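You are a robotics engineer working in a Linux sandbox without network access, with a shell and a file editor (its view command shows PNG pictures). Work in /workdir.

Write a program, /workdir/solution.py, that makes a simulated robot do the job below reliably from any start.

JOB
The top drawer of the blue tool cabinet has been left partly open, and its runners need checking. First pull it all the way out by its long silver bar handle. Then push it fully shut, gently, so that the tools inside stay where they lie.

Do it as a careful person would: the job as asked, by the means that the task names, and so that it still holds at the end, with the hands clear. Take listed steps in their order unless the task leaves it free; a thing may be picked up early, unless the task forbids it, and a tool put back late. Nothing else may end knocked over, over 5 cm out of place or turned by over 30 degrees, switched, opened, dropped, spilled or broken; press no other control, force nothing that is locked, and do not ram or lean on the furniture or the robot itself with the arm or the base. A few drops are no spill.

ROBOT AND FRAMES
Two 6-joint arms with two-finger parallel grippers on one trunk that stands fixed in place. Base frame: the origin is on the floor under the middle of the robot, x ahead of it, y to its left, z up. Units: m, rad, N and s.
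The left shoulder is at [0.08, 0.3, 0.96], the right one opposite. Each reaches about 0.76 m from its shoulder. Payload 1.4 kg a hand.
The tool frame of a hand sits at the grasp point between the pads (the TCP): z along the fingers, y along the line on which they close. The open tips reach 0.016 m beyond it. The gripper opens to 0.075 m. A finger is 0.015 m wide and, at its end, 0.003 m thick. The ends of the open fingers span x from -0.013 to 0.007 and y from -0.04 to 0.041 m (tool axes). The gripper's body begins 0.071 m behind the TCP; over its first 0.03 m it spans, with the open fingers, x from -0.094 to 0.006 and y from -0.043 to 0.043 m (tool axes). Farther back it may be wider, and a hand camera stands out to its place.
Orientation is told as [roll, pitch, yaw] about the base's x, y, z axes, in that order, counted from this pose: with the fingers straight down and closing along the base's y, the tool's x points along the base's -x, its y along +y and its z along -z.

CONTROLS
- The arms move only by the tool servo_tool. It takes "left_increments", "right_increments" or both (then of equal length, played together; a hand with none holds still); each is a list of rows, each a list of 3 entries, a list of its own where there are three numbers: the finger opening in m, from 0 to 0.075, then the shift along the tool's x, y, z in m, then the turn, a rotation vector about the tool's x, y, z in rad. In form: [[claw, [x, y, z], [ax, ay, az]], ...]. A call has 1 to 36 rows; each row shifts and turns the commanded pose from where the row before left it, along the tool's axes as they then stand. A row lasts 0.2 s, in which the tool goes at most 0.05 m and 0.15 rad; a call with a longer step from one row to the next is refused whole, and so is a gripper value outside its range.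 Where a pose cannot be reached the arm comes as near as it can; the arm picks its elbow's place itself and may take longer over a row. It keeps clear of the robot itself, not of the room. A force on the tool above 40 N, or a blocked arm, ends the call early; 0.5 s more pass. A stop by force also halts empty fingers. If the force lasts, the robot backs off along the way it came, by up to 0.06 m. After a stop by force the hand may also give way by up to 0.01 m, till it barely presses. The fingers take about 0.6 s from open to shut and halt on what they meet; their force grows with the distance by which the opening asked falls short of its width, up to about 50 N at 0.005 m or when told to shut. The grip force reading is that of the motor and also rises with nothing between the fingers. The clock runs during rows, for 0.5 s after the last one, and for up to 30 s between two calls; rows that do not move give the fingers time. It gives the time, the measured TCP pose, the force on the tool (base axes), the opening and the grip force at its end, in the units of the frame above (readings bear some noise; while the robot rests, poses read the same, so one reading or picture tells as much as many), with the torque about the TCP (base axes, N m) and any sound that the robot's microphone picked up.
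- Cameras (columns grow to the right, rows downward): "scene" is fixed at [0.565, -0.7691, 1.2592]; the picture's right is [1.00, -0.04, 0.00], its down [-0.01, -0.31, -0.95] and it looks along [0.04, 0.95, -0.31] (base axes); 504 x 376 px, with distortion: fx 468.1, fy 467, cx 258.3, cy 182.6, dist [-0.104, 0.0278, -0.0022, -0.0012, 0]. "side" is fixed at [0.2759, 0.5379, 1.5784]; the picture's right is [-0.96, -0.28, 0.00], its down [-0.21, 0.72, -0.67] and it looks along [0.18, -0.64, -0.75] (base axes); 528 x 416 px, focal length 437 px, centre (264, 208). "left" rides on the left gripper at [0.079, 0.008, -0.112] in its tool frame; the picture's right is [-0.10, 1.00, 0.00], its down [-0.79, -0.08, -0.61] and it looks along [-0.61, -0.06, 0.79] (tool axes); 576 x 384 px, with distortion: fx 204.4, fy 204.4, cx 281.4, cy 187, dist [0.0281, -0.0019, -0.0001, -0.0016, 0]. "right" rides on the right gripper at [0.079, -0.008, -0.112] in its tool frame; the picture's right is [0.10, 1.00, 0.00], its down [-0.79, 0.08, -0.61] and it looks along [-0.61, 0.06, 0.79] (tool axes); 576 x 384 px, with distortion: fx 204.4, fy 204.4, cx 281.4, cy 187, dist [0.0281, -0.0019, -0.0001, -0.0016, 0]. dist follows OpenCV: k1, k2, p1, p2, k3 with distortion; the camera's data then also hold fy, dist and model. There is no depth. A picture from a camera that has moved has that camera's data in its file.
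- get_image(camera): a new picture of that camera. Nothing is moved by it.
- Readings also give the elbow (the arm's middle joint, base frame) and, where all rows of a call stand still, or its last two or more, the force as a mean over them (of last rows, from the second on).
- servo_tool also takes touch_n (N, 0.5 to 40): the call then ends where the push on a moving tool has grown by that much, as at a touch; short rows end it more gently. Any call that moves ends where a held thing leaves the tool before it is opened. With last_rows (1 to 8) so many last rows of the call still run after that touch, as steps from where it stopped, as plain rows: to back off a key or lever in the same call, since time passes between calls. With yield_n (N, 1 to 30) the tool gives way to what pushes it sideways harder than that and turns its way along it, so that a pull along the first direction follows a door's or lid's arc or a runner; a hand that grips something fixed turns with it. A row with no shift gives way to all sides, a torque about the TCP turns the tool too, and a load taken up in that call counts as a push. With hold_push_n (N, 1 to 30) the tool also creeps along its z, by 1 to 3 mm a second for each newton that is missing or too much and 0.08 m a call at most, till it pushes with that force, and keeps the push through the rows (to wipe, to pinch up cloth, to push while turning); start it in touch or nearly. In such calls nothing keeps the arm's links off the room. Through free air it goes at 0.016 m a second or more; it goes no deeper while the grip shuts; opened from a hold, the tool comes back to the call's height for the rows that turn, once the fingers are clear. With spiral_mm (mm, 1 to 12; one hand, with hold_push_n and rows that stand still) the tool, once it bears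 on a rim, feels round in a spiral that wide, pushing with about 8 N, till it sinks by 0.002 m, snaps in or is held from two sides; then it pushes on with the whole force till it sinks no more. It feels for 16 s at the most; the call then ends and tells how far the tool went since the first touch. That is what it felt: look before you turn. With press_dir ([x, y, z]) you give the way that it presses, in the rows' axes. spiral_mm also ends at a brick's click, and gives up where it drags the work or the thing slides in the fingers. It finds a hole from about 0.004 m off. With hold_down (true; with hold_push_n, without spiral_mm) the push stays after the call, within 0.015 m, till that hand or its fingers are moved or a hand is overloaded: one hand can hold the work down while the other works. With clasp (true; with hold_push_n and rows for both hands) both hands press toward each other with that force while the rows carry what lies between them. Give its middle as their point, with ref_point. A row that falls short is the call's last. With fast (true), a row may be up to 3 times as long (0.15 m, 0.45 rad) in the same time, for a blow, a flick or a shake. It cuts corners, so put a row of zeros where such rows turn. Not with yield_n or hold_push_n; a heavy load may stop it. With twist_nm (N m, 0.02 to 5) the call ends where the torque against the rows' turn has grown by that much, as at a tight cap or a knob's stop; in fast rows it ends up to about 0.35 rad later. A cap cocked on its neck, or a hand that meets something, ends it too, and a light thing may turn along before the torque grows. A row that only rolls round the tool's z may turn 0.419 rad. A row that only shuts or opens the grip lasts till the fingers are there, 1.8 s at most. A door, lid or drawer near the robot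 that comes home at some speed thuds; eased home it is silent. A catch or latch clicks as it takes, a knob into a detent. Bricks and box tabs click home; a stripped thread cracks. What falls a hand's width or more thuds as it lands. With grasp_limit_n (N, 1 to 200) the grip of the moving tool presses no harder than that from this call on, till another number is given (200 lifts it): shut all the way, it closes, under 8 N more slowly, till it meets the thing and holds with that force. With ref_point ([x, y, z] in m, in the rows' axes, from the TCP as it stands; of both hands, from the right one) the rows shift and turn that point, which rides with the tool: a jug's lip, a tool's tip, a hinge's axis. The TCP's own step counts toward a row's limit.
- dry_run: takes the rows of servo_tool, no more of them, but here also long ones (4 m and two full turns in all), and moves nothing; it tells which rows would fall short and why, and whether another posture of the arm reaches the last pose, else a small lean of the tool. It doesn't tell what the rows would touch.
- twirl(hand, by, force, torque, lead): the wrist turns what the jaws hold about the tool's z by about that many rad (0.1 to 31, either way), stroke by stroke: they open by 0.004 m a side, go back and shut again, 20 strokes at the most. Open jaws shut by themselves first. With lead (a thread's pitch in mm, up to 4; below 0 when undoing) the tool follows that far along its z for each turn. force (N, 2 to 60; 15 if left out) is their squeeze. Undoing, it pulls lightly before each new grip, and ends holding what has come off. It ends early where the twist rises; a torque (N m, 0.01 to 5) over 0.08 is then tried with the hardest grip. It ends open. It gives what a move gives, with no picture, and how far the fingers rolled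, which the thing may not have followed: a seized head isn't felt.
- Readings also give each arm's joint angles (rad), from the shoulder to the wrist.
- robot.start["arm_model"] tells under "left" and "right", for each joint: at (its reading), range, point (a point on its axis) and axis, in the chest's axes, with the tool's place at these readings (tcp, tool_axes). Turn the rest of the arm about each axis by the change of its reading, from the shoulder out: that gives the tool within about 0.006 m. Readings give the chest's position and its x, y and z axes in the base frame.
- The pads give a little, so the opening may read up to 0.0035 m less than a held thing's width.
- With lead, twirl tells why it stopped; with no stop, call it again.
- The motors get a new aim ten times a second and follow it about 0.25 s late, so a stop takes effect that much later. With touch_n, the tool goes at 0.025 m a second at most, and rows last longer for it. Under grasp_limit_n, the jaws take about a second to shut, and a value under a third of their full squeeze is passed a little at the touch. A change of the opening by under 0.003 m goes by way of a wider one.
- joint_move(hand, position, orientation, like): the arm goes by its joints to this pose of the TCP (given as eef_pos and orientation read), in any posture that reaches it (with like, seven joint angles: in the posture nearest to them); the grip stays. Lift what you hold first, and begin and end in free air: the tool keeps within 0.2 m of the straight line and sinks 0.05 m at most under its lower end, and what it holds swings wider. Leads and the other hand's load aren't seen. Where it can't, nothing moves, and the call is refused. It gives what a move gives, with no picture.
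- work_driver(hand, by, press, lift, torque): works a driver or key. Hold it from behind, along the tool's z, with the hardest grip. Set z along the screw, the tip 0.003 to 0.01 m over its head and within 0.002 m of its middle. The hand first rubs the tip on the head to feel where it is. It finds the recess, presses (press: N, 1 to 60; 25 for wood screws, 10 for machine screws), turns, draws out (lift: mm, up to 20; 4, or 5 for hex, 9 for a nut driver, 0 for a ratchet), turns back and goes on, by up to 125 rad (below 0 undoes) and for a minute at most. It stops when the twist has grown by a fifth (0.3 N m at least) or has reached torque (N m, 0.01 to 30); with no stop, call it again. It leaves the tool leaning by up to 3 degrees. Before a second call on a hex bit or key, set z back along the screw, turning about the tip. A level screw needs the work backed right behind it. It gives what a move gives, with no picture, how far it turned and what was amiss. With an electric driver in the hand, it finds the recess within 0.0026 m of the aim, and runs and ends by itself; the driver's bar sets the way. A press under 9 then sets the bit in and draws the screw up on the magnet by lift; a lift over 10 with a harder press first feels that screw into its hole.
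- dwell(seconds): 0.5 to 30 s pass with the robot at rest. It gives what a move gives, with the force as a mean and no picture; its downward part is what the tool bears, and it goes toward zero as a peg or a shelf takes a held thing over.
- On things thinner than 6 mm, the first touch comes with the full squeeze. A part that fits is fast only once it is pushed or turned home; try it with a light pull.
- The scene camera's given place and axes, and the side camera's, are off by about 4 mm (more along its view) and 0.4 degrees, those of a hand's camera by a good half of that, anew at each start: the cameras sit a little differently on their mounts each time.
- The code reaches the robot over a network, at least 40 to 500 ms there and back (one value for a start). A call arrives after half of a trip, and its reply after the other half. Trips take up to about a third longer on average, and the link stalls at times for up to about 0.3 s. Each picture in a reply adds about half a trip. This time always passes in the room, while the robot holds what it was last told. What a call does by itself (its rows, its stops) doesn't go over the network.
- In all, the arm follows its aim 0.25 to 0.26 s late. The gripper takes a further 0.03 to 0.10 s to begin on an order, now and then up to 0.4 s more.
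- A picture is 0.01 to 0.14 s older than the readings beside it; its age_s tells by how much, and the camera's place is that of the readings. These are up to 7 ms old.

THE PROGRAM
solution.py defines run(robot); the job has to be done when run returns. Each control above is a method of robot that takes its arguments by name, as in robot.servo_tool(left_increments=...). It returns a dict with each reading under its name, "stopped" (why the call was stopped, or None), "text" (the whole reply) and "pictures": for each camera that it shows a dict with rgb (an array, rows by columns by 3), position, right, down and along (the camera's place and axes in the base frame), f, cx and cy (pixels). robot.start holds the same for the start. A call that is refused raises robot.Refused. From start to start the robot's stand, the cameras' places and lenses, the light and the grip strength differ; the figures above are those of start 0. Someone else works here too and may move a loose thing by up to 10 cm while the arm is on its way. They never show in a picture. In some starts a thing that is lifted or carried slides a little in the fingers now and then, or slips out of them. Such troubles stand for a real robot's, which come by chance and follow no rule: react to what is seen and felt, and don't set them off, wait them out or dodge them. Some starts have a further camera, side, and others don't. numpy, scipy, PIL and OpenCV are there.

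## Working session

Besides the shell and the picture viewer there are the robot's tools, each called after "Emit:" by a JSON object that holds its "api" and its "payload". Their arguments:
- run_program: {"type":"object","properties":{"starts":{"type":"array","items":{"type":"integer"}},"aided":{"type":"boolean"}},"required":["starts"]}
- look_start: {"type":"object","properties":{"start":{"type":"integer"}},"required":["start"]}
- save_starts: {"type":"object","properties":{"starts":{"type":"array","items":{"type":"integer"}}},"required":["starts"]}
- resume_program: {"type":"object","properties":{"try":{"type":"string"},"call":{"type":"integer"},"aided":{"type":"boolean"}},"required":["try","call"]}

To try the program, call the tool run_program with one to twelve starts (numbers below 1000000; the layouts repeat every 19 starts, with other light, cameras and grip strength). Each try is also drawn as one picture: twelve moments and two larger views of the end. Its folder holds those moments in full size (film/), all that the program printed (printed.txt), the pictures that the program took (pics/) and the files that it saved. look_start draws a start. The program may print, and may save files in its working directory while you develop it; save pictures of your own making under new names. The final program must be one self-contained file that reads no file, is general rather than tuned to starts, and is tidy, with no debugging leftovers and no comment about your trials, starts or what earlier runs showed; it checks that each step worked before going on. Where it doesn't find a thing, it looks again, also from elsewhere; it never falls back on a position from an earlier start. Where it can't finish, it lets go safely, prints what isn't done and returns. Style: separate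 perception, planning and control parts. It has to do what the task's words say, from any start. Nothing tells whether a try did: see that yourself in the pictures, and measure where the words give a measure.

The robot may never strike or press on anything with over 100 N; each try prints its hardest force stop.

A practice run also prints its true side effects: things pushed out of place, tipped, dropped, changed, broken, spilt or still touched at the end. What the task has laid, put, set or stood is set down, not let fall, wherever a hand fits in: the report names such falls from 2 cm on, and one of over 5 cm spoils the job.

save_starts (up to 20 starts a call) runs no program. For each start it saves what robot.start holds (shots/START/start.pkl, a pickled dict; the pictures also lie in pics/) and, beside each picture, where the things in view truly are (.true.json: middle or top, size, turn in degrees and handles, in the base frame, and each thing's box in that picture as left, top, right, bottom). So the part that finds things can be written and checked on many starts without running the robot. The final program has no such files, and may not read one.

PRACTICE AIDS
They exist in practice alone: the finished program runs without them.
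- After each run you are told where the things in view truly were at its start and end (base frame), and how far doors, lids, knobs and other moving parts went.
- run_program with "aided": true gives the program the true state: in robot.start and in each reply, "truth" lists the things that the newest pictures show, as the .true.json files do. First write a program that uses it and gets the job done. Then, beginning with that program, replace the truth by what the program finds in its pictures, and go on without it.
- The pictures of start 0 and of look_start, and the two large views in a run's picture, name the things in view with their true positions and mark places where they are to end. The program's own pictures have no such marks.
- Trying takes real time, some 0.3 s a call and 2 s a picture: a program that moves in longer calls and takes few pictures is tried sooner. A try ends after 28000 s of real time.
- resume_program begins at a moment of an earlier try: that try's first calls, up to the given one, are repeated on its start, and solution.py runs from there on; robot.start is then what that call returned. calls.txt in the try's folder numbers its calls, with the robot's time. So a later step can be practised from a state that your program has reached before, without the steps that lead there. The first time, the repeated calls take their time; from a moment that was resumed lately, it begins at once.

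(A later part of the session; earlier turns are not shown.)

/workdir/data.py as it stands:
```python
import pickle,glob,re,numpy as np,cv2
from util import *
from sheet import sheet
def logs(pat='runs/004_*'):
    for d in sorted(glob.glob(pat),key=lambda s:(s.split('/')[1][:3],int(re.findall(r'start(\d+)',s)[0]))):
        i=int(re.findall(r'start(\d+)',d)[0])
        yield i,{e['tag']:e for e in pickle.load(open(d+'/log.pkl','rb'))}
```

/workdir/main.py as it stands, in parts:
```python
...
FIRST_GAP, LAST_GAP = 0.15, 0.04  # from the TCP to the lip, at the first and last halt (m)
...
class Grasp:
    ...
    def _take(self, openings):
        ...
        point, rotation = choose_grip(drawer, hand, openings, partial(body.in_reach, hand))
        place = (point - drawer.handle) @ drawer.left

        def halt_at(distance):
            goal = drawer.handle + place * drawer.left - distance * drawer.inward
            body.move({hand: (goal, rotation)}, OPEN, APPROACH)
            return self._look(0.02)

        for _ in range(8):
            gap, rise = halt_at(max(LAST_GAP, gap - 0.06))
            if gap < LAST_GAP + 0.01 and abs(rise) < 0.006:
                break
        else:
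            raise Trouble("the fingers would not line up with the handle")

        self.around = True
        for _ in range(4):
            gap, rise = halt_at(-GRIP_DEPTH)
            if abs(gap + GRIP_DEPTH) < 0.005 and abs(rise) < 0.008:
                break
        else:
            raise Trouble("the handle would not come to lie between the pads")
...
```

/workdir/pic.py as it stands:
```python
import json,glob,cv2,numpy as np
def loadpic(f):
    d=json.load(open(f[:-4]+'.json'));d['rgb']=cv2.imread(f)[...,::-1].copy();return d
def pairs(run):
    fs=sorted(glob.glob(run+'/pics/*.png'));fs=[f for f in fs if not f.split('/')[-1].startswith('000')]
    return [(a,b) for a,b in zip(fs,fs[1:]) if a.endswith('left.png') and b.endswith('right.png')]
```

```bash
cd /workdir && cat devwrap.py && cat summ.py && sed -n 1,60p runs/008_start30/out.txt
```

```text
_run = run
class _Proxy:
    def __init__(s, robot):
        s._r = robot; s.start = robot.start; s.Refused = robot.Refused; s.f = open('out.txt', 'w'); s.h='right'
    def __getattr__(s, name):
        def call(**k):
            import inspect
            who = '/'.join(f.function for f in inspect.stack(0)[1:7][::-1] if f.function not in ('call','servo','_shift','work','run','_run','<lambda>','move','<listcomp>'))[-40:]
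            r = getattr(s._r, name)(**k)
            ex = [l[:110] for l in r['text'].split('\n') if not l.startswith(('t:','left_','right_','chest','left joints allow','right joints allow','stops so'))]
            if name == 'servo_tool':
                h = 'right' if 'right_increments' in k else 'left'
                rows = k[h+'_increments']
                t = [x['now'] for x in r.get('truth', []) if x['name'].startswith('top tool')]
                print(f"{r['t']:6.1f} {who} {h[0]} n={len(rows)} d={np.linalg.norm(np.sum([x[1] for x in rows],0)):.4f}", r[h+'_eef_pos'], 'F', r[h+'_contact_force'], 'w', r[h+'_grip_width'], 'q', np.round(np.array(r[h+'_joint angles'])[[3,4,6]],2), t, ex, file=s.f, flush=True)
            elif name == 'dry_run':
                print('   dry', [l[:200] for l in ex], file=s.f, flush=True)
            return r
        return call
def run(robot):
    global measure_lip, locate_drawer, choose_grip
    p = _Proxy(robot)
    def wrap(f):
        def g(*a):
            try: r = f(*a)
            except Trouble as t:
                print('   ', f.__name__, 'TROUBLE', t, file=p.f, flush=True); raise
            with np.printoptions(precision=4, suppress=True):
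                print('   ', f.__name__, str(np.round(r, 4) if f.__name__ == 'measure_lip' else r).replace('\n', ''), file=p.f, flush=True)
            return r
        return g
    measure_lip, locate_drawer, choose_grip = wrap(measure_lip), wrap(locate_drawer), wrap(choose_grip)
    _run(p)
import re,glob,sys,numpy as np
for d in sorted(glob.glob(sys.argv[1])):
    T=open(d+'/out.txt').read().split('\n')
    rows=[]
    for l in T:
        m=re.search(r"^\s*([\d.]+) (\S+) (\w) n=\d+ d=\S+ (\[.*?\]) F (\[.*?\]) w (\S+) q \[(.*?)\] (\[.*?\]) (.*)",l)
        if m: rows.append((m[2],eval(m[4]),eval(m[5]),float(m[6]),[float(x) for x in m[7].split()],eval(m[8]),m[9]))
    dr=[r for r in rows if '_drive' in r[0]]
    pull=[r for r in dr if '_pull' in r[0]];push=[r for r in dr if '_push' in r[0] or '_seat' in r[0]]
    grip=[r for r in rows if '_take/set_f' in r[0]]
    op=re.findall(r'opening=np.float64\((.*?)\)',' '.join(T))
    print(d[9:],'open',[round(float(x),4) for x in op],'looks',sum('measure_lip' in l for l in T),'dry',sum('dry' in l for l in T),'trouble',sum('TROUBLE' in l for l in T),
      'y',round(grip[0][1][1],2),'nudge',grip[0][5],'w',min(r[3] for r in dr),max(r[3] for r in dr),'Fpull',max(r[2][0] for r in pull),'Fcreep',min(r[2][0] for r in push if '_seat' not in r[0]),'Fseat',[r[2][0] for r in push if '_seat' in r[0]],
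      'Fz',max(abs(r[2][2]) for r in dr),'j4',max(abs(r[4][1]) for r in dr),'j6',max(abs(r[4][2]) for r in dr),'elb',min(r[4][0] for r in dr),'stops',sum('stopped' in r[6] for r in rows),'click',[r[5] for r in rows if 'click' in r[6]],set(re.findall(r'heard: (\w+)|(out of reach)',' '.join(r[6] for r in rows)))-{('click','')})
   2.4 <module>/survey r n=8 d=0.2368 [0.3693, -0.1495, 1.0639] F [3.6, 1.0, 1.3] w 0.0044 q [1.6  1.03 0.28] [0.08] []
    locate_drawer Drawer(handle=array([ 0.645 , -0.0644,  0.9147]), inward=array([ 0.9994, -0.0341,  0.    ]), length=np.float64(0.5724464944932647), opening=np.float64(0.06536048875610956))
   6.4 <module>/face_handle l n=11 d=0.3060 [0.3261, 0.4504, 1.1002] F [1.2, 0.2, 1.3] w 0.0039 q [ 1.71  1.06 -0.73] [0.08] []
  10.4 <module>/face_handle r n=16 d=0.2094 [0.4983, -0.0356, 0.9236] F [-3.3, -3.4, 3.7] w 0.0751 q [ 2.32 -1.14  1.69] [0.08] []
    measure_lip [0.1365 0.0022]
   dry ['every row is in reach']
    choose_grip (array([ 0.6347, -0.04  ,  0.9258]), array([[ 0.0341,  0.1391,  0.9897],       [ 0.9994, -0.0048, -0.0338],       [ 0.    ,  0.9903, -0.1392]]))
  13.4 pull_out/_persist/_take/halt_at r n=7 d=0.0600 [0.557, -0.0368, 0.9317] F [-3.9, -2.5, 2.0] w 0.0751 q [ 2.11 -1.05  1.68] [0.08] []
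    measure_lip [ 0.0742 -0.0033]
  15.5 pull_out/_persist/_take/halt_at r n=4 d=0.0344 [0.591, -0.038, 0.9271] F [-2.8, -1.5, -0.9] w 0.0751 q [ 1.97 -0.96  1.66] [0.08] []
    measure_lip [0.0415 0.0065]
  17.0 pull_out/_persist/_take/halt_at r n=1 d=0.0067 [0.5923, -0.0384, 0.9253] F [-2.6, -0.6, -0.2] w 0.0751 q [ 1.96 -0.94  1.66] [0.08] []
    measure_lip [0.039  0.0088]
  18.4 pull_out/_persist/_take/halt_at r n=1 d=0.0088 [0.5926, -0.038, 0.9275] F [1.1, 0.3, -1.1] w 0.0751 q [ 1.96 -0.93  1.66] [0.08] []
    measure_lip [0.0393 0.0076]
  20.0 pull_out/_persist/_take/halt_at r n=1 d=0.0076 [0.5934, -0.0385, 0.9368] F [5.8, 2.5, -4.5] w 0.0751 q [ 1.96 -0.93  1.66] [0.08] []
    measure_lip [ 0.0378 -0.0024]
  22.3 pull_out/_persist/_take/halt_at r n=5 d=0.0429 [0.6329, -0.0402, 0.9499] F [-6.3, -1.9, 1.4] w 0.0751 q [ 1.78 -0.85  1.66] [0.08] []
    measure_lip [-0.0067 -0.0192]
  24.1 pull_out/_persist/_take/halt_at r n=2 d=0.0193 [0.6328, -0.0392, 0.9293] F [-5.4, -4.6, 2.3] w 0.0751 q [ 1.78 -0.84  1.65] [0.08] []
    measure_lip [-0.0001 -0.0017]
  26.8 pull_out/_persist/_take/set_fingers r n=5 d=0.0000 [0.633, -0.0399, 0.9275] F [-3.3, -1.1, 1.1] w 0.0258 q [ 1.78 -0.84  1.65] [0.08] []
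  28.0 _persist/_pull/_feel/_drive r n=2 d=0.0030 [0.6327, -0.0391, 0.9276] F [1.8, -0.9, -0.1] w 0.0258 q [ 1.78 -0.84  1.65] [0.08] []
  29.2 _persist/_pull/_feel/_drive r n=2 d=0.0030 [0.6318, -0.0389, 0.9279] F [7.0, 3.4, -0.6] w 0.0258 q [ 1.78 -0.84  1.65] [0.0803] []
  30.3 _persist/_pull/_feel/_drive r n=2 d=0.0030 [0.6299, -0.0384, 0.928] F [7.6, 3.7, -0.9] w 0.0256 q [ 1.79 -0.86  1.65] [0.082] []
  31.5 _persist/_pull/_feel/_drive r n=2 d=0.0030 [0.6266, -0.0383, 0.928] F [8.4, 3.6, 0.0] w 0.0256 q [ 1.81 -0.88  1.64] [0.0853] []
  32.6 _persist/_pull/_feel/_drive r n=2 d=0.0030 [0.6235, -0.0383, 0.9279] F [8.5, 3.8, -0.1] w 0.0256 q [ 1.83 -0.89  1.64] [0.0882] []
  36.5 _persist/_pull/_glide/_drive r n=15 d=0.0600 [0.5653, -0.0378, 0.9277] F [8.4, 3.5, 0.0] w 0.0256 q [ 2.08 -1.01  1.66] [0.1462] []
  40.2 _persist/_pull/_glide/_drive r n=15 d=0.0600 [0.5038, -0.0369, 0.9271] F [8.0, 2.8, 0.1] w 0.0256 q [ 2.3  -1.09  1.69] [0.2073] []
  44.0 _persist/_pull/_glide/_drive r n=15 d=0.0600 [0.4441, -0.0363, 0.9263] F [6.7, 1.2, 0.0] w 0.0256 q [ 2.49 -1.14  1.74] [0.267] []
  47.8 _persist/_pull/_glide/_drive r n=15 d=0.0600 [0.3843, -0.0357, 0.9252] F [6.8, 1.3, -0.2] w 0.0255 q [ 2.64 -1.13  1.81] [0.3263] []
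  51.6 _persist/_pull/_glide/_drive r n=15 d=0.0600 [0.3358, -0.0356, 0.9234] F [2.2, -0.6, 0.7] w 0.0253 q [ 2.73 -1.03  1.93] [0.375] ['stopped in row 15 (right hand): the force on the tool changed by as much as was asked; the commanded pose now ']
  52.8 _persist/_pull/_feel/_drive r n=2 d=0.0030 [0.3354, -0.0355, 0.9234] F [5.4, 0.4, 0.3] w 0.0253 q [ 2.73 -1.03  1.93] [0.375] []
  53.9 _persist/_pull/_feel/_drive r n=2 d=0.0030 [0.3352, -0.0354, 0.9234] F [8.2, 1.0, -0.5] w 0.0253 q [ 2.72 -1.02  1.94] [0.375] []
  55.1 _persist/_pull/_feel/_drive r n=2 d=0.0030 [0.3348, -0.0351, 0.9234] F [12.2, 2.3, -0.5] w 0.0253 q [ 2.72 -1.01  1.94] [0.375] []
  56.3 _persist/_pull/_feel/_drive r n=2 d=0.0030 [0.3345, -0.0344, 0.9236] F [17.9, 4.0, -2.4] w 0.0253 q [ 2.72 -1.    1.95] [0.375] []
  57.4 _persist/_pull/_feel/_drive r n=2 d=0.0030 [0.334, -0.034, 0.9234] F [20.0, 4.4, -0.2] w 0.0253 q [ 2.71 -0.98  1.96] [0.375] []
  58.6 _persist/_pull/_feel/_drive r n=2 d=0.0030 [0.3335, -0.0342, 0.9238] F [25.7, 6.7, -2.3] w 0.0253 q [ 2.71 -0.96  1.97] [0.375] []
  59.7 _persist/_pull/_feel/_drive r n=2 d=0.0030 [0.3331, -0.034, 0.9235] F [28.0, 8.2, -1.5] w 0.0253 q [ 2.7  -0.94  1.98] [0.375] []
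  60.9 _persist/_push/_feel/_drive r n=2 d=0.0030 [0.3334, -0.0342, 0.9237] F [22.8, 7.4, -0.7] w 0.0253 q [ 2.71 -0.95  1.98] [0.375] []
  62.1 _persist/_push/_feel/_drive r n=2 d=0.0030 [0.3338, -0.0345, 0.9236] F [16.9, 5.3, -0.2] w 0.0253 q [ 2.71 -0.95  1.98] [0.375] []
  63.2 _persist/_push/_feel/_drive r n=2 d=0.0030 [0.3342, -0.0345, 0.9236] F [16.1, 6.9, -0.4] w 0.0253 q [ 2.71 -0.96  1.97] [0.375] []
  64.4 _persist/_push/_feel/_drive r n=2 d=0.0030 [0.3347, -0.0349, 0.9236] F [10.9, 4.9, 0.1] w 0.0253 q [ 2.71 -0.97  1.96] [0.375] []
  65.5 _persist/_push/_feel/_drive r n=2 d=0.0030 [0.3349, -0.0349, 0.9235] F [8.0, 4.7, 0.3] w 0.0253 q [ 2.71 -0.98  1.96] [0.375] []
  66.7 _persist/_push/_feel/_drive r n=2 d=0.0030 [0.3353, -0.0352, 0.9235] F [4.3, 2.1, 0.3] w 0.0253 q [ 2.72 -0.99  1.95] [0.375] []
  67.9 _persist/_push/_feel/_drive r n=2 d=0.0030 [0.3355, -0.0356, 0.9236] F [0.6, 0.2, 3.6] w 0.0253 q [ 2.72 -1.    1.95] [0.375] []
  69.0 _persist/_push/_feel/_drive r n=2 d=0.0030 [0.337, -0.0367, 0.9233] F [-2.1, 0.8, 0.0] w 0.0253 q [ 2.72 -1.02  1.94] [0.375] []
  70.2 _persist/_push/_feel/_drive r n=2 d=0.0030 [0.3374, -0.0368, 0.9232] F [-5.4, -1.1, 2.2] w 0.0253 q [ 2.72 -1.02  1.94] [0.3749] []
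  71.4 _persist/_push/_feel/_drive r n=2 d=0.0030 [0.3385, -0.0372, 0.9232] F [-5.7, -0.3, 1.2] w 0.0253 q [ 2.72 -1.04  1.93] [0.3737] []
  72.6 _persist/_push/_feel/_drive r n=2 d=0.0030 [0.341, -0.0373, 0.9235] F [-7.6, -0.9, 1.0] w 0.0253 q [ 2.72 -1.06  1.92] [0.3715] []
  73.7 _persist/_push/_feel/_drive r n=2 d=0.0030 [0.344, -0.0376, 0.9233] F [-7.9, -1.1, 1.4] w 0.0253 q [ 2.72 -1.07  1.9 ] [0.3686] []
  77.5 _persist/_push/_glide/_drive r n=15 d=0.0600 [0.403, -0.0379, 0.9248] F [-7.7, -2.6, -0.1] w 0.0253 q [ 2.6  -1.14  1.78] [0.3098] []
  81.3 _persist/_push/_glide/_drive r n=15 d=0.0600 [0.464, -0.0386, 0.9256] F [-7.6, -4.6, 0.3] w 0.0254 q [ 2.43 -1.11  1.72] [0.2488] []
  85.1 _persist/_push/_glide/_drive r n=15 d=0.0600 [0.5236, -0.039, 0.9261] F [-8.5, -3.6, 0.3] w 0.0254 q [ 2.22 -1.03  1.69] [0.1893] []
  88.9 _persist/_push/_glide/_drive r n=15 d=0.0600 [0.5836, -0.0397, 0.9271] F [-9.2, -5.2, 0.0] w 0.0255 q [ 1.99 -0.92  1.66] [0.1294] []
  92.7 _persist/_push/_glide/_drive r n=15 d=0.0600 [0.6445, -0.0398, 0.9274] F [-14.2, -6.7, 1.1] w 0.0255 q [ 1.71 -0.79  1.64] [0.0685] []
  95.2 _persist/_push/_glide/_drive r n=9 d=0.0359 [0.6814, -0.0398, 0.9281] F [-11.0, -3.1, -1.2] w 0.0255 q [ 1.51 -0.69  1.64] [0.0312] []
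  96.2 _persist/_push/_feel/_drive r n=1 d=0.0012 [0.6823, -0.0399, 0.928] F [-10.1, -5.7, 1.3] w 0.0255 q [ 1.5  -0.69  1.64] [0.0303] []
  97.2 _persist/_push/_feel/_drive r n=1 d=0.0012 [0.6835, -0.0397, 0.9281] F [-10.0, -4.4, 1.0] w 0.0255 q [ 1.5  -0.68  1.64] [0.0293] []
  98.2 _persist/_push/_feel/_drive r n=1 d=0.0012 [0.6846, -0.04, 0.9281] F [-10.4, -4.0, 1.2] w 0.0255 q [ 1.49 -0.68  1.64] [0.0282] []
```

```bash
cd /workdir && cat t5.py; echo ------; cat t6.py; echo -----; cat faults.py; ls runs
```

```text
from data import *
from main import *
import lib0
np.set_printoptions(precision=3,suppress=True,linewidth=200)
for i,l in logs():
    H=np.array(truth(i)['handles'][0]);o=f'{i:2d}'
    for tag in ('survey0','survey1'):
        try:
            d=locate_drawer([l[tag]['pics'][c] for c in SIDE]);o+=f' | {d.handle-H} yaw {np.degrees(d.inward[1]):4.1f} L {d.length:.3f} o {d.opening:.3f}'
        except Trouble as t: o+=f' | {t}'
    g=np.eye(3);s=0.1;o+=' |'
    for tag in ('l15h','l15','l09','l045','l045h'):
        v=FrontView(l[tag]['pics']['left'],g,s);g=v.square;s=0.02
        p=np.array(l[tag]['r']['left_eef_pos']);gap,rise=measure_lip(v,'left',p)
        o+=f' ({1e3*(p[0]+gap-H[0]):3.0f},{1e3*(p[2]+rise-H[2]):3.0f})'
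    print(o)
for e in pickle.load(open('runs/003_start0/log.pkl','rb')):
    try:
        if e['tag'].startswith('surv'): print(e['tag'],locate_drawer([e['pics'][c] for c in SIDE]))
        else:
            p=np.array(e['r']['left_eef_pos']);v=FrontView(e['pics']['left'],np.eye(3),0.1);print(e['tag'],p,np.degrees(Rotation.from_matrix(v.square).as_rotvec()),np.array(measure_lip(v,'left',p)))
    except Trouble as t: print(e['tag'],t)
------
from pic import *
from main import *
import sys
np.set_printoptions(precision=3,suppress=True,linewidth=200)
for run in sys.argv[1:]:
  for a,b in pairs(run):
    try: print(a,locate_drawer([loadpic(a),loadpic(b)]))
    except Trouble as t:
        print(a,t)
        for f in (a,b):
            v=FrontView(loadpic(f),np.eye(3),0.1);sp=v.paint_span();o=''
            for s in v.strips(sp):
                try: e=v.ends(s,sp);e=f'{e} {np.ptp(e):.3f}'
                except Trouble as t: e=str(t)[:20]
                o+=f' | {s.top:.3f} {s.bottom:.3f} {e}'
            print('     ',np.degrees(Rotation.from_matrix(v.square).as_rotvec()).round(1),sp,o)
-----


_run2 = run
def run(robot):
    # injected faults, for testing the recovery only
    import inspect
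    real_servo, real_image = robot.servo_tool, robot.get_image
    state = dict(img=0, glide=0, push=0, fine=0, slipped_out=False, clicked=False)
    class R:
        start = robot.start; Refused = robot.Refused; dry_run = staticmethod(robot.dry_run)
        def get_image(s, **k):
            r = real_image(**k); state['img'] += 1
            if state['img'] in BLANK:
                p = r['pictures'][k['camera']]; p['rgb'] = np.full_like(p['rgb'], 90)
            return r
        def servo_tool(s, **k):
            names = [f.function for f in inspect.stack(0)[:12]]
            key = 'right_increments'
            slip = False
            if '_glide' in names and '_pull' in names:
                state['glide'] += 1; slip = state['glide'] == 2
            if '_push' in names:
                state['push'] += 1; slip = state['push'] == 6
            if slip:
                z = [0., 0., 0.]
                real_servo(**{key: [[0.045, z, z]] * 3 + [[0.045, [0, 0.0007, -0.005], z]] * 6})
                return real_servo(**{key: [[0., z, z]] * 4})
            r = real_servo(**k)
            if '_feel' in names and '_push' in names and len(k[key]) == 1:
                state['fine'] += 1
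                if state['fine'] == 14: r['text'] += '\nheard: click (injected)'
            return r
    _run2(R())
BLANK = (1, 3, 7, 8)
002_start0
003_start0
004_start1
004_start12
004_start13
004_start15
004_start17
004_start18
004_start3
004_start4
004_start5
004_start6
004_start7
004_start8
005_start0
006_start1
006_start3
007_start17
007_start4
007_start6
008_start20
008_start21
008_start22
008_start23
008_start24
008_start25
008_start26
008_start27
008_start28
008_start29
008_start30
008_start31
```

```bash
cd /workdir && for d in runs/006_* runs/008_*; do echo -n "$d: "; grep measure_lip $d/out.txt | sed 's/measure_lip//' | tr -d '\n' | tr -s ' '; echo; done; python3 summ.py 'runs/008_*' | cut -c1-130
```

```text
runs/006_start1:  [0.1367 0.0063] [ 0.0765 -0.0047] [0.0406 0.0005] [-0.0054 -0.0002]
runs/006_start3:  [0.1284 0.0076] [ 0.0736 -0.0008] [0.0396 0.0003] [-0.0027 -0.0014]
runs/008_start20:  [0.1407 0.0087] [ 0.0836 -0.0037] [0.0399 0.001 ] [-0.0044 -0.0001]
runs/008_start21:  [0.1444 0.004 ] [ 0.0799 -0.0008] [ 0.0396 -0.0019] [-0.0028 0.0003]
runs/008_start22:  [0.1482 0.0085] [ 0.0862 -0.0011] [ 0.0389 -0.0003] [-0.0044 -0.0022]
runs/008_start23:  [ 0.1524 -0.0053] [ 0.0951 -0.0064] [0.0361 0.0003] [-0.005 0.0034]
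runs/008_start24:  [0.134 0.0087] [ 0.0737 -0.0037] [0.0389 0.0007] [-0.0034 -0.0011]
runs/008_start25:  [ 0.1329 -0.0034] [0.0747 0.0005] [ 0.0387 -0.0014] [-0.0053 -0.0049]
runs/008_start26:  [0.1475 0.0005] [ 0.0854 -0.0044] [0.0385 0.0003] [-0.0053 -0.0014]
runs/008_start27:  [ 0.1444 -0.0045] [ 0.0854 -0.0024] [ 0.0397 -0.0017] [-0.0052 -0.0015]
runs/008_start28:  [0.1422 0.0101] [ 0.0778 -0.0006] [ 0.0404 -0. ] [-0.0065 -0.0027]
runs/008_start29:  [ 0.1344 -0.0033] [0.0802 0.0054] [ 0.0401 -0.0012] [-0.0026 -0.006 ]
runs/008_start30:  [0.1365 0.0022] [ 0.0742 -0.0033] [0.0415 0.0065] [0.039 0.0088] [0.0393 0.0076] [ 0.0378 -0.0024] [-0.0067 -0.0192] [-0.0001 -0.0017]
runs/008_start31:  [ 0.1426 -0.0016] [ 0.0822 -0.0022] [0.0435 0.0023] [-0.0042 -0.0047]
start20 open [0.0697, 0.0002] looks 4 dry 1 trouble 0 y -0.04 nudge [0.0787] w 0.0267 0.0285 Fpull 27.2 Fcreep -19.2 Fseat [-25.9]
start21 open [0.0652, 0.0004] looks 4 dry 1 trouble 0 y -0.04 nudge [0.08] w 0.0263 0.0271 Fpull 26.7 Fcreep -13.8 Fseat [-15.0] F
start22 open [0.0637, 0.0004] looks 4 dry 1 trouble 0 y -0.04 nudge [0.0789] w 0.0271 0.0276 Fpull 28.0 Fcreep -16.2 Fseat [-9.3, 
start23 open [0.07, 0.0] looks 4 dry 3 trouble 0 y -0.1 nudge [0.0797] w 0.0256 0.0271 Fpull 28.0 Fcreep -19.5 Fseat [-12.9, -31.4
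start24 open [0.068, 0.0] looks 4 dry 1 trouble 0 y -0.04 nudge [0.0795] w 0.0269 0.0277 Fpull 27.4 Fcreep -14.3 Fseat [-13.5, -17
start25 open [0.0687, 0.0] looks 4 dry 1 trouble 0 y -0.04 nudge [0.08] w 0.0251 0.0256 Fpull 25.5 Fcreep -15.5 Fseat [-11.2, -16.
start26 open [0.0693, 0.001] looks 4 dry 2 trouble 0 y -0.07 nudge [0.08] w 0.0266 0.028 Fpull 26.3 Fcreep -15.5 Fseat [-24.9] Fz 
start27 open [0.0678, -0.0002] looks 4 dry 1 trouble 0 y -0.04 nudge [0.0799] w 0.025 0.0264 Fpull 25.5 Fcreep -17.4 Fseat [-14.9]
start28 open [0.0669, 0.0002] looks 4 dry 1 trouble 0 y -0.04 nudge [0.0793] w 0.0265 0.0277 Fpull 28.0 Fcreep -15.6 Fseat [-12.1,
start29 open [0.0701, -0.0003] looks 4 dry 1 trouble 0 y -0.04 nudge [0.0799] w 0.026 0.0269 Fpull 26.9 Fcreep -19.7 Fseat [-16.4]
start30 open [0.0654, -0.0004] looks 8 dry 1 trouble 0 y -0.04 nudge [0.08] w 0.0253 0.0258 Fpull 28.0 Fcreep -15.8 Fseat [-12.7, 
start31 open [0.0657, -0.001] looks 4 dry 1 trouble 0 y -0.04 nudge [0.0796] w 0.0257 0.0263 Fpull 25.0 Fcreep -14.9 Fseat [-19.5]
```

```bash
cd /workdir && timeout 550 python3 t5.py
```

```text
 1 | [ 0.011 -0.005 -0.   ] yaw -1.8 L 0.583 o 0.068 | [ 0.015 -0.006 -0.002] yaw -1.8 L 0.586 o 0.069 | (  2, -4) (  3, -4) (  6, -5) (  8, -4) (  4, -3)
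 3 | [-0.005 -0.     0.006] yaw -1.7 L 0.564 o 0.065 | [ 0.007 -0.002  0.001] yaw -0.8 L 0.578 o 0.067 | ( -9, 17) ( -7, 16) ( -7, 16) ( -7, 17) ( -6, 18)
 4 | [ 0.01  -0.004 -0.   ] yaw -0.9 L 0.580 o 0.069 | [ 0.011 -0.006 -0.001] yaw -1.0 L 0.581 o 0.069 | ( -3,  2) (  5,  0) (  8,  0) (  6,  1) (  5,  2)
 5 | [ 0.012  0.007 -0.003] yaw  0.5 L 0.574 o 0.063 | [ 0.021  0.003 -0.006] yaw  0.0 L 0.585 o 0.067 | ( 10, -7) ( 17, -7) ( 15, -8) ( 16, -8) ( 15, -7)
 6 | [ 0.03   0.008 -0.012] yaw  1.0 L 0.602 o 0.068 | [ 0.034  0.007 -0.014] yaw  0.1 L 0.610 o 0.070 | ( -5, -5) (  3, -7) (  4, -6) (  2, -6) (  2, -5)
 7 | [0.006 0.004 0.004] yaw -0.0 L 0.575 o 0.069 | [0.009 0.004 0.002] yaw  0.5 L 0.579 o 0.069 | (-13, 17) (-10, 17) ( -9, 17) ( -9, 17) ( -9, 19)
 8 | [ 0.018 -0.001 -0.006] yaw  0.1 L 0.586 o 0.066 | [ 0.023 -0.004 -0.01 ] yaw -0.3 L 0.593 o 0.066 | (  2,  2) (  4,  2) (  5,  2) (  4,  2) (  4,  3)
12 | [ 0.015  0.004 -0.006] yaw  0.4 L 0.585 o 0.066 | [ 0.017  0.008 -0.009] yaw  0.9 L 0.591 o 0.067 | ( -7, 12) ( -6, 12) ( -6, 12) ( -4, 13) ( -5, 14)
13 | [ 0.006  0.004 -0.001] yaw  0.8 L 0.577 o 0.067 | [ 0.007  0.001 -0.002] yaw  0.6 L 0.579 o 0.067 | ( -6, 23) ( -1, 23) ( -7, 24) ( -7, 24) ( -6, 26)
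15 | [ 0.027  0.001 -0.01 ] yaw -0.7 L 0.602 o 0.070 | [ 0.034  0.004 -0.014] yaw -0.6 L 0.611 o 0.072 | ( 12,-23) ( 12,-25) ( 19,-25) ( 19,-25) ( 18,-24)
17 | [ 0.026  0.01  -0.01 ] yaw  1.9 L 0.601 o 0.068 | [ 0.026  0.011 -0.011] yaw  1.6 L 0.603 o 0.069 | ( -9,  4) ( -6,  3) ( -2,  4) ( -3,  5) ( -4,  6)
18 | [ 0.031  0.001 -0.011] yaw  1.4 L 0.601 o 0.069 | [ 0.027  0.002 -0.012] yaw  1.2 L 0.598 o 0.069 | ( -5, 11) (  0, 10) ( -0, 11) ( -2, 11) ( -2, 12)
survey25 the two cameras disagree about the top drawer
survey33 Drawer(handle=array([ 0.657, -0.092,  0.909]), inward=array([1.   , 0.025, 0.   ]), length=np.float64(0.5767037210650122), opening=np.float64(0.06371447350174754))
survey42 a handle runs out of the picture
pre [0.606 0.018 0.932] [4.26  2.689 0.342] [ 0.033 -0.   ]
in [0.65  0.019 0.932] [4.158 2.55  0.269] [-0.011  0.001]
shut [0.651 0.019 0.935] [3.891 2.653 0.228] [-0.013 -0.002]
out [0.443 0.015 0.934] [4.966 1.88  0.492] [-0.013 -0.002]
home [0.73  0.019 0.937] [3.769 3.15  0.53 ] [-0.013 -0.002]
back [0.583 0.019 0.928] [4.415 2.568 0.459] [0.138 0.006]
survey33 Drawer(handle=array([ 0.717, -0.088,  0.916]), inward=array([0.999, 0.032, 0.   ]), length=np.float64(0.5726513705524034), opening=np.float64(-0.00033116089676783793))
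```

```bash
cd /workdir && python3 - <<'EOF'
s=open('main.py').read()
old='''        for _ in range(8):
            gap, rise = halt_at(max(LAST_GAP, gap - 0.06))
            if gap < LAST_GAP + 0.01 and abs(rise) < 0.006:
                break
        else:
'''
new='''        # Friction swallows small moves on the spot, so a wrong height takes a new run-up.
        near = False
        for _ in range(8):
            gap, rise = halt_at(2 * LAST_GAP if near else max(LAST_GAP, gap - 0.06))
            near = gap < LAST_GAP + 0.01
            if near and abs(rise) < 0.011:
                break
        else:
'''
assert old in s
s=s.replace(old,new)
open('main.py','w').write(s)
EOF
cat main.py devwrap.py faults.py > solution.py; python3 -c "import solution"; tail -5 solution.py
```

```text
                state['fine'] += 1
                if state['fine'] == 14: r['text'] += '\nheard: click (injected)'
            return r
    _run2(R())
BLANK = (1, 3, 7, 8)
```

Emit:
{"api": "run_program", "payload": {"starts": [6,32,33], "aided": true}}

```text
start 6: the program ran to its end; ended at 121 s after 73 calls; force stops 0; side effects: none; picture: runs/009_start6/film.png
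truly, at the start (base frame, m): top tool cabinet drawer middle [0.802, -0.1, 0.852], slid to 0.08 (shut 0.0, open 0.375)
truly, at the end (base frame, m): top tool cabinet drawer middle [0.507, -0.1, 0.852], slid to 0.375 (shut 0.0, open 0.375); hex key set middle [0.524, -0.04, 0.833], turned 175.0 degrees; stubby screwdriver middle [0.514, -0.13, 0.835], turned -175.0 degrees; pliers middle [0.553, 0.088, 0.827], turned -178.0 degrees; nut driver middle [0.574, -0.22, 0.834], turned 178.0 degrees; hex key middle [0.674, -0.08, 0.821], turned 100.0 degrees; flat screwdriver middle [0.574, -0.31, 0.834], turned -178.0 degrees
truly, parts that move: top tool cabinet drawer slides from 0 (shut) to 375 (open) mm: 80 at the start, 79.7 to 375 on the way, 375 at the end; kitchen scale tare button slides from 0 (shut) to 2 (open) mm: -0 at the start, -0 to -0 on the way, -0 at the end; second tool cabinet drawer slides from 0 (shut) to 375 (open) mm: 0 at the start, 0 to 0 on the way, 0 at the end; third tool cabinet drawer slides from 0 (shut) to 375 (open) mm: 0 at the start, 0 to 0 on the way, 0 at the end
Setback: no blue cabinet is in view.
Setback: no blue cabinet is in view.
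Setback: the fingers are 0.000 m apart, so not on the handle.
The drawer is out at its stop, about 0.38 m.
Setback: the fingers are 0.000 m apart, so not on the handle.
Setback: the handle does not show ahead of the fingers.
Setback: the handle does not show ahead of the fingers.
Setback: the handle does not show ahead of the fingers.
Not done: shutting the drawer and seeing it shut, as the handle does not show ahead of the fingers.

start 32: the program ran to its end; ended at 138 s after 101 calls; force stops 0; side effects: none; picture: runs/009_start32/film.png
truly, at the start (base frame, m): top tool cabinet drawer middle [0.852, -0.05, 0.852], slid to 0.08 (shut 0.0, open 0.375)
truly, at the end (base frame, m): top tool cabinet drawer middle [0.931, -0.05, 0.852], slid to 0.001 (shut 0.0, open 0.375)
truly, parts that move: top tool cabinet drawer slides from 0 (shut) to 375 (open) mm: 80 at the start, 0.2 to 375 on the way, 1 at the end; kitchen scale tare button slides from 0 (shut) to 2 (open) mm: -0 at the start, -0 to -0 on the way, -0 at the end; second tool cabinet drawer slides from 0 (shut) to 375 (open) mm: 0 at the start, 0 to 0 on the way, 0 at the end; third tool cabinet drawer slides from 0 (shut) to 375 (open) mm: 0 at the start, 0 to 0 on the way, 0 at the end; fourth tool cabinet drawer slides from 0 (shut) to 375 (open) mm: 0 at the start, 0 to 0 on the way, 0 at the end
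Setback: no blue cabinet is in view.
Setback: no blue cabinet is in view.
The drawer is out at its stop, about 0.40 m.
Setback: the fingers are 0.000 m apart, so not on the handle.
The drawer is shut, flush with the others, and the hands are clear.

start 33: the program ran to its end; ended at 206 s after 133 calls; force stops 0; side effects: none; picture: runs/009_start33/film.png
truly, at the start (base frame, m): top tool cabinet drawer middle [0.802, -0.05, 0.852], slid to 0.08 (shut 0.0, open 0.375)
truly, at the end (base frame, m): top tool cabinet drawer middle [0.882, -0.05, 0.852], slid to 0.0001 (shut 0.0, open 0.375)
truly, parts that move: top tool cabinet drawer slides from 0 (shut) to 375 (open) mm: 80 at the start, -0 to 375 on the way, 0.1 at the end; kitchen scale tare button slides from 0 (shut) to 2 (open) mm: -0 at the start, -0 to -0 on the way, -0 at the end; second tool cabinet drawer slides from 0 (shut) to 375 (open) mm: 0 at the start, 0 to 0 on the way, 0 at the end; third tool cabinet drawer slides from 0 (shut) to 375 (open) mm: 0 at the start, 0 to 0 on the way, 0 at the end
Setback: no blue cabinet is in view.
Setback: no blue cabinet is in view.
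Setback: the fingers are 0.000 m apart, so not on the handle.
The drawer is out at its stop, about 0.37 m.
Setback: the fingers are 0.000 m apart, so not on the handle.
The drawer is shut, flush with the others, and the hands are clear.
```

```bash
cd /workdir && tail -32 runs/009_start6/out.txt | cut -c1-220; ls runs/009_start6/pics | tail -20; echo; tail -16 runs/009_start32/out.txt | cut -c1-220; cat sheet.py pic.py
```

```text
    measure_lip [-0.0069  0.0001]
  66.6 pull_out/_persist/_take/set_fingers r n=5 d=0.0000 [0.5979, -0.0401, 0.9087] F [-3.3, -1.4, -0.3] w 0.0258 q [ 1.94 -1.03  1.68] [0.1495] []
  67.9 _persist/_pull/_feel/_drive r n=2 d=0.0030 [0.5974, -0.0396, 0.909] F [0.1, 0.1, 0.7] w 0.0258 q [ 1.94 -1.03  1.68] [0.1495] []
  69.3 _persist/_pull/_feel/_drive r n=2 d=0.0030 [0.5966, -0.0382, 0.9091] F [5.6, 2.5, 0.2] w 0.0257 q [ 1.95 -1.03  1.68] [0.1495] []
  70.6 _persist/_pull/_feel/_drive r n=2 d=0.0030 [0.5953, -0.0382, 0.909] F [6.3, 2.9, -0.2] w 0.0255 q [ 1.95 -1.04  1.68] [0.1509] []
  72.0 _persist/_pull/_feel/_drive r n=2 d=0.0030 [0.5929, -0.038, 0.9092] F [7.2, 3.4, 0.4] w 0.0255 q [ 1.96 -1.05  1.68] [0.153] []
  73.4 _persist/_pull/_feel/_drive r n=2 d=0.0030 [0.5896, -0.0381, 0.9092] F [8.9, 3.4, 0.7] w 0.0255 q [ 1.98 -1.06  1.68] [0.1561] []
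  77.3 _persist/_pull/_glide/_drive r n=15 d=0.0600 [0.53, -0.0369, 0.9093] F [9.8, 3.9, -3.3] w 0.0255 q [ 2.21 -1.18  1.69] [0.2156] []
  81.3 _persist/_pull/_glide/_drive r n=15 d=0.0600 [0.4701, -0.0359, 0.9087] F [6.9, -0.8, -1.7] w 0.0259 q [ 2.41 -1.25  1.72] [0.2751] []
  85.2 _persist/_pull/_glide/_drive r n=15 d=0.0600 [0.4093, -0.0349, 0.9085] F [6.3, -1.9, -2.0] w 0.026 q [ 2.58 -1.28  1.78] [0.336] []
  88.8 _persist/_pull/_glide/_drive r n=15 d=0.0600 [0.3705, -0.0351, 0.9079] F [0.9, -0.1, 0.2] w 0.026 q [ 2.67 -1.26  1.84] [0.375] ['stopped in row 13 (right hand): the force on the tool changed by as much as was ask
  90.1 _persist/_pull/_feel/_drive r n=2 d=0.0030 [0.3702, -0.0351, 0.9079] F [4.6, 0.4, -0.2] w 0.026 q [ 2.67 -1.26  1.85] [0.375] []
  91.5 _persist/_pull/_feel/_drive r n=2 d=0.0030 [0.3699, -0.0349, 0.9083] F [8.8, 1.4, 1.1] w 0.026 q [ 2.67 -1.26  1.85] [0.375] []
  92.8 _persist/_pull/_feel/_drive r n=2 d=0.0030 [0.3696, -0.0348, 0.9085] F [12.4, 1.4, 0.5] w 0.026 q [ 2.67 -1.26  1.85] [0.375] []
  94.2 _persist/_pull/_feel/_drive r n=2 d=0.0030 [0.3693, -0.0349, 0.9085] F [15.3, 1.8, -1.9] w 0.026 q [ 2.67 -1.26  1.85] [0.375] []
  95.5 _persist/_pull/_feel/_drive r n=2 d=0.0030 [0.3689, -0.0348, 0.9086] F [19.2, 1.6, -2.9] w 0.0261 q [ 2.67 -1.26  1.85] [0.375] []
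  96.9 _persist/_pull/_feel/_drive r n=2 d=0.0030 [0.3686, -0.0347, 0.9085] F [23.2, 1.5, -3.4] w 0.0261 q [ 2.67 -1.25  1.85] [0.375] []
  98.3 _persist/_pull/_feel/_drive r n=2 d=0.0030 [0.3682, -0.0346, 0.9085] F [26.1, 2.9, -3.6] w 0.0261 q [ 2.67 -1.24  1.86] [0.375] []
  99.6 _persist/_push/_feel/_drive r n=2 d=0.0030 [0.3684, -0.0346, 0.9084] F [24.2, 2.8, -3.0] w 0.0261 q [ 2.67 -1.24  1.86] [0.375] []
 101.0 _persist/_push/_feel/_drive r n=2 d=0.0030 [0.3688, -0.0348, 0.9083] F [19.5, 1.7, -0.3] w 0.0261 q [ 2.67 -1.24  1.86] [0.375] []
 102.3 _persist/_push/_feel/_drive r n=2 d=0.0030 [0.3691, -0.0349, 0.9083] F [16.2, 3.4, -1.7] w 0.0261 q [ 2.67 -1.24  1.86] [0.375] []
 103.7 _persist/_push/_feel/_drive r n=2 d=0.0030 [0.3694, -0.035, 0.9082] F [11.4, 3.9, -0.3] w 0.0261 q [ 2.66 -1.24  1.86] [0.375] []
 105.0 _persist/_push/_feel/_drive r n=2 d=0.0030 [0.3698, -0.0351, 0.9078] F [7.8, 3.6, 0.4] w 0.0261 q [ 2.66 -1.24  1.86] [0.375] []
 110.1 _persist/_push/_feel/_drive r n=2 d=0.0030 [0.3352, -0.031, 0.9163] F [1.3, 0.7, -1.9] w 0.0 q [ 2.72 -1.13  1.93] [0.375] []
 112.5 push_shut/_persist/let_go/set_fingers r n=5 d=0.0000 [0.3353, -0.0315, 0.9162] F [0.5, 0.9, -3.2] w 0.0744 q [ 2.72 -1.13  1.93] [0.375] []
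 114.5 push_shut/_persist/let_go r n=5 d=0.0450 [0.3011, -0.0302, 0.9156] F [2.5, 2.4, -0.4] w 0.0744 q [ 2.76 -1.    2.06] [0.375] ['right hand out of reach, approached as far as the arm can: row 5 (row 5: joint 6 at it
 116.0 push_shut/_persist r n=3 d=0.0224 [0.2934, -0.031, 0.8978] F [0.2, 0.5, 3.1] w 0.0744 q [ 2.77 -1.13  2.06] [0.375] []
    measure_lip TROUBLE the handle does not show ahead of the fingers
 118.0 push_shut/_persist r n=5 d=0.0412 [0.2934, -0.031, 0.8978] F [0.1, 0.1, 2.6] w 0.0744 q [ 2.77 -1.13  2.06] [0.375] ['right hand out of reach, approached as far as the arm can: row 1 (row 1: joint 6 at its end (1 
    measure_lip TROUBLE the handle does not show ahead of the fingers
 120.5 push_shut/_persist r n=3 d=0.0224 [0.2851, -0.0319, 0.8771] F [-0.2, -0.3, 1.5] w 0.0744 q [ 2.78 -1.28  2.06] [0.375] []
    measure_lip TROUBLE the handle does not show ahead of the fingers
019_right.json
019_right.png
023_right.json
023_right.png
025_right.json
025_right.png
028_right.json
028_right.png
044_right.json
044_right.png
048_right.json
048_right.png
050_right.json
050_right.png
087_right.json
087_right.png
089_right.json
089_right.png
091_right.json
091_right.png

 118.9 _persist/_push/_feel/_drive r n=1 d=0.0012 [0.7765, -0.1, 0.9203] F [-12.4, -3.9, 1.8] w 0.0276 q [ 1.01 -0.62  1.57] [0.0142] []
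 119.8 _persist/_push/_feel/_drive r n=1 d=0.0012 [0.7777, -0.1, 0.9205] F [-10.3, -1.8, 1.2] w 0.0276 q [ 0.99 -0.62  1.57] [0.0129] []
 120.7 _persist/_push/_feel/_drive r n=1 d=0.0012 [0.7787, -0.0996, 0.9205] F [-9.2, -2.7, 1.2] w 0.0276 q [ 0.98 -0.61  1.57] [0.0115] []
 121.5 _persist/_push/_feel/_drive r n=1 d=0.0012 [0.7801, -0.1003, 0.9205] F [-8.7, -1.9, -0.3] w 0.0276 q [ 0.97 -0.6   1.57] [0.0105] []
 122.3 _persist/_push/_feel/_drive r n=1 d=0.0012 [0.7815, -0.1, 0.9206] F [-10.5, -2.5, 0.9] w 0.0276 q [ 0.96 -0.6   1.57] [0.0091] []
 123.2 _persist/_push/_feel/_drive r n=1 d=0.0012 [0.7829, -0.0996, 0.9204] F [-9.1, -2.2, 0.3] w 0.0276 q [ 0.94 -0.59  1.57] [0.0075] []
 124.0 _persist/_push/_feel/_drive r n=1 d=0.0012 [0.7843, -0.0996, 0.9204] F [-11.8, -3.0, 1.9] w 0.0276 q [ 0.92 -0.58  1.57] [0.0062] []
 124.9 _persist/_push/_feel/_drive r n=1 d=0.0012 [0.786, -0.0996, 0.9205] F [-7.4, -3.4, 1.0] w 0.0276 q [ 0.91 -0.57  1.57] [0.0045] []
 125.7 _persist/_push/_feel/_drive r n=1 d=0.0012 [0.7871, -0.0989, 0.9201] F [-15.7, -3.7, 2.6] w 0.0276 q [ 0.89 -0.56  1.57] [0.0032] ['heard: click (injected)']
 126.6 _push/_feel/_seat/_drive r n=1 d=0.0012 [0.7877, -0.0996, 0.9207] F [-8.3, -3.1, 0.3] w 0.0276 q [ 0.88 -0.56  1.57] [0.0025] []
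 127.5 _push/_feel/_seat/_drive r n=1 d=0.0012 [0.7893, -0.0996, 0.9209] F [-9.9, -1.5, -0.1] w 0.0276 q [ 0.86 -0.55  1.57] [0.001] ['heard: click']
 128.3 _push/_feel/_seat/_drive r n=1 d=0.0012 [0.7906, -0.0996, 0.9206] F [-10.2, -2.4, 0.1] w 0.0276 q [ 0.85 -0.54  1.57] [0.0003] []
 130.4 <module>/let_go/set_fingers r n=5 d=0.0000 [0.7873, -0.0997, 0.8985] F [-23.4, -6.3, 1.1] w 0.0748 q [ 0.87 -0.51  1.6 ] [0.0002] []
 134.2 let_go r n=16 d=0.1550 [0.6341, -0.1007, 0.8869] F [5.2, 1.9, -3.8] w 0.0748 q [ 1.91 -1.03  1.6 ] [0.001] []
 137.9 survey r n=15 d=0.3225 [0.3671, -0.191, 1.0687] F [-0.2, -1.6, -3.2] w 0.0045 q [1.68 1.   0.18] [0.001] []
    locate_drawer Drawer(handle=array([ 0.7668, -0.035 ,  0.9177]), inward=array([0.9995, 0.033 , 0.    ]), length=np.float64(0.5784821481379219), opening=np.float64(0.0014272043520932552))
import sys,cv2,numpy as np
def sheet(files,out,cols=3,size=(576,384),gamma=0.8):
    L=[]
    for f in files:
        im=cv2.imread(f) if isinstance(f,str) else f
        im=cv2.resize(im,size,interpolation=cv2.INTER_AREA if im.shape[1]>size[0] else cv2.INTER_CUBIC)
        im=(255*(im/255.)**gamma).astype(np.uint8)
        if isinstance(f,str): cv2.putText(im,'/'.join(x for x in f.split('/')[1:] if x!='pics'),(4,14),0,0.45,(0,0,255),1)
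        L.append(im)
    while len(L)%cols: L.append(np.zeros_like(L[0]))
    cv2.imwrite(out,np.vstack([np.hstack(L[i:i+cols]) for i in range(0,len(L),cols)]))
if __name__=='__main__': sheet(sys.argv[2:],'pics/s.png',int(sys.argv[1]))
import json,glob,cv2,numpy as np
def loadpic(f):
    d=json.load(open(f[:-4]+'.json'));d['rgb']=cv2.imread(f)[...,::-1].copy();return d
def pairs(run):
    fs=sorted(glob.glob(run+'/pics/*.png'));fs=[f for f in fs if not f.split('/')[-1].startswith('000')]
    return [(a,b) for a,b in zip(fs,fs[1:]) if a.endswith('left.png') and b.endswith('right.png')]
```

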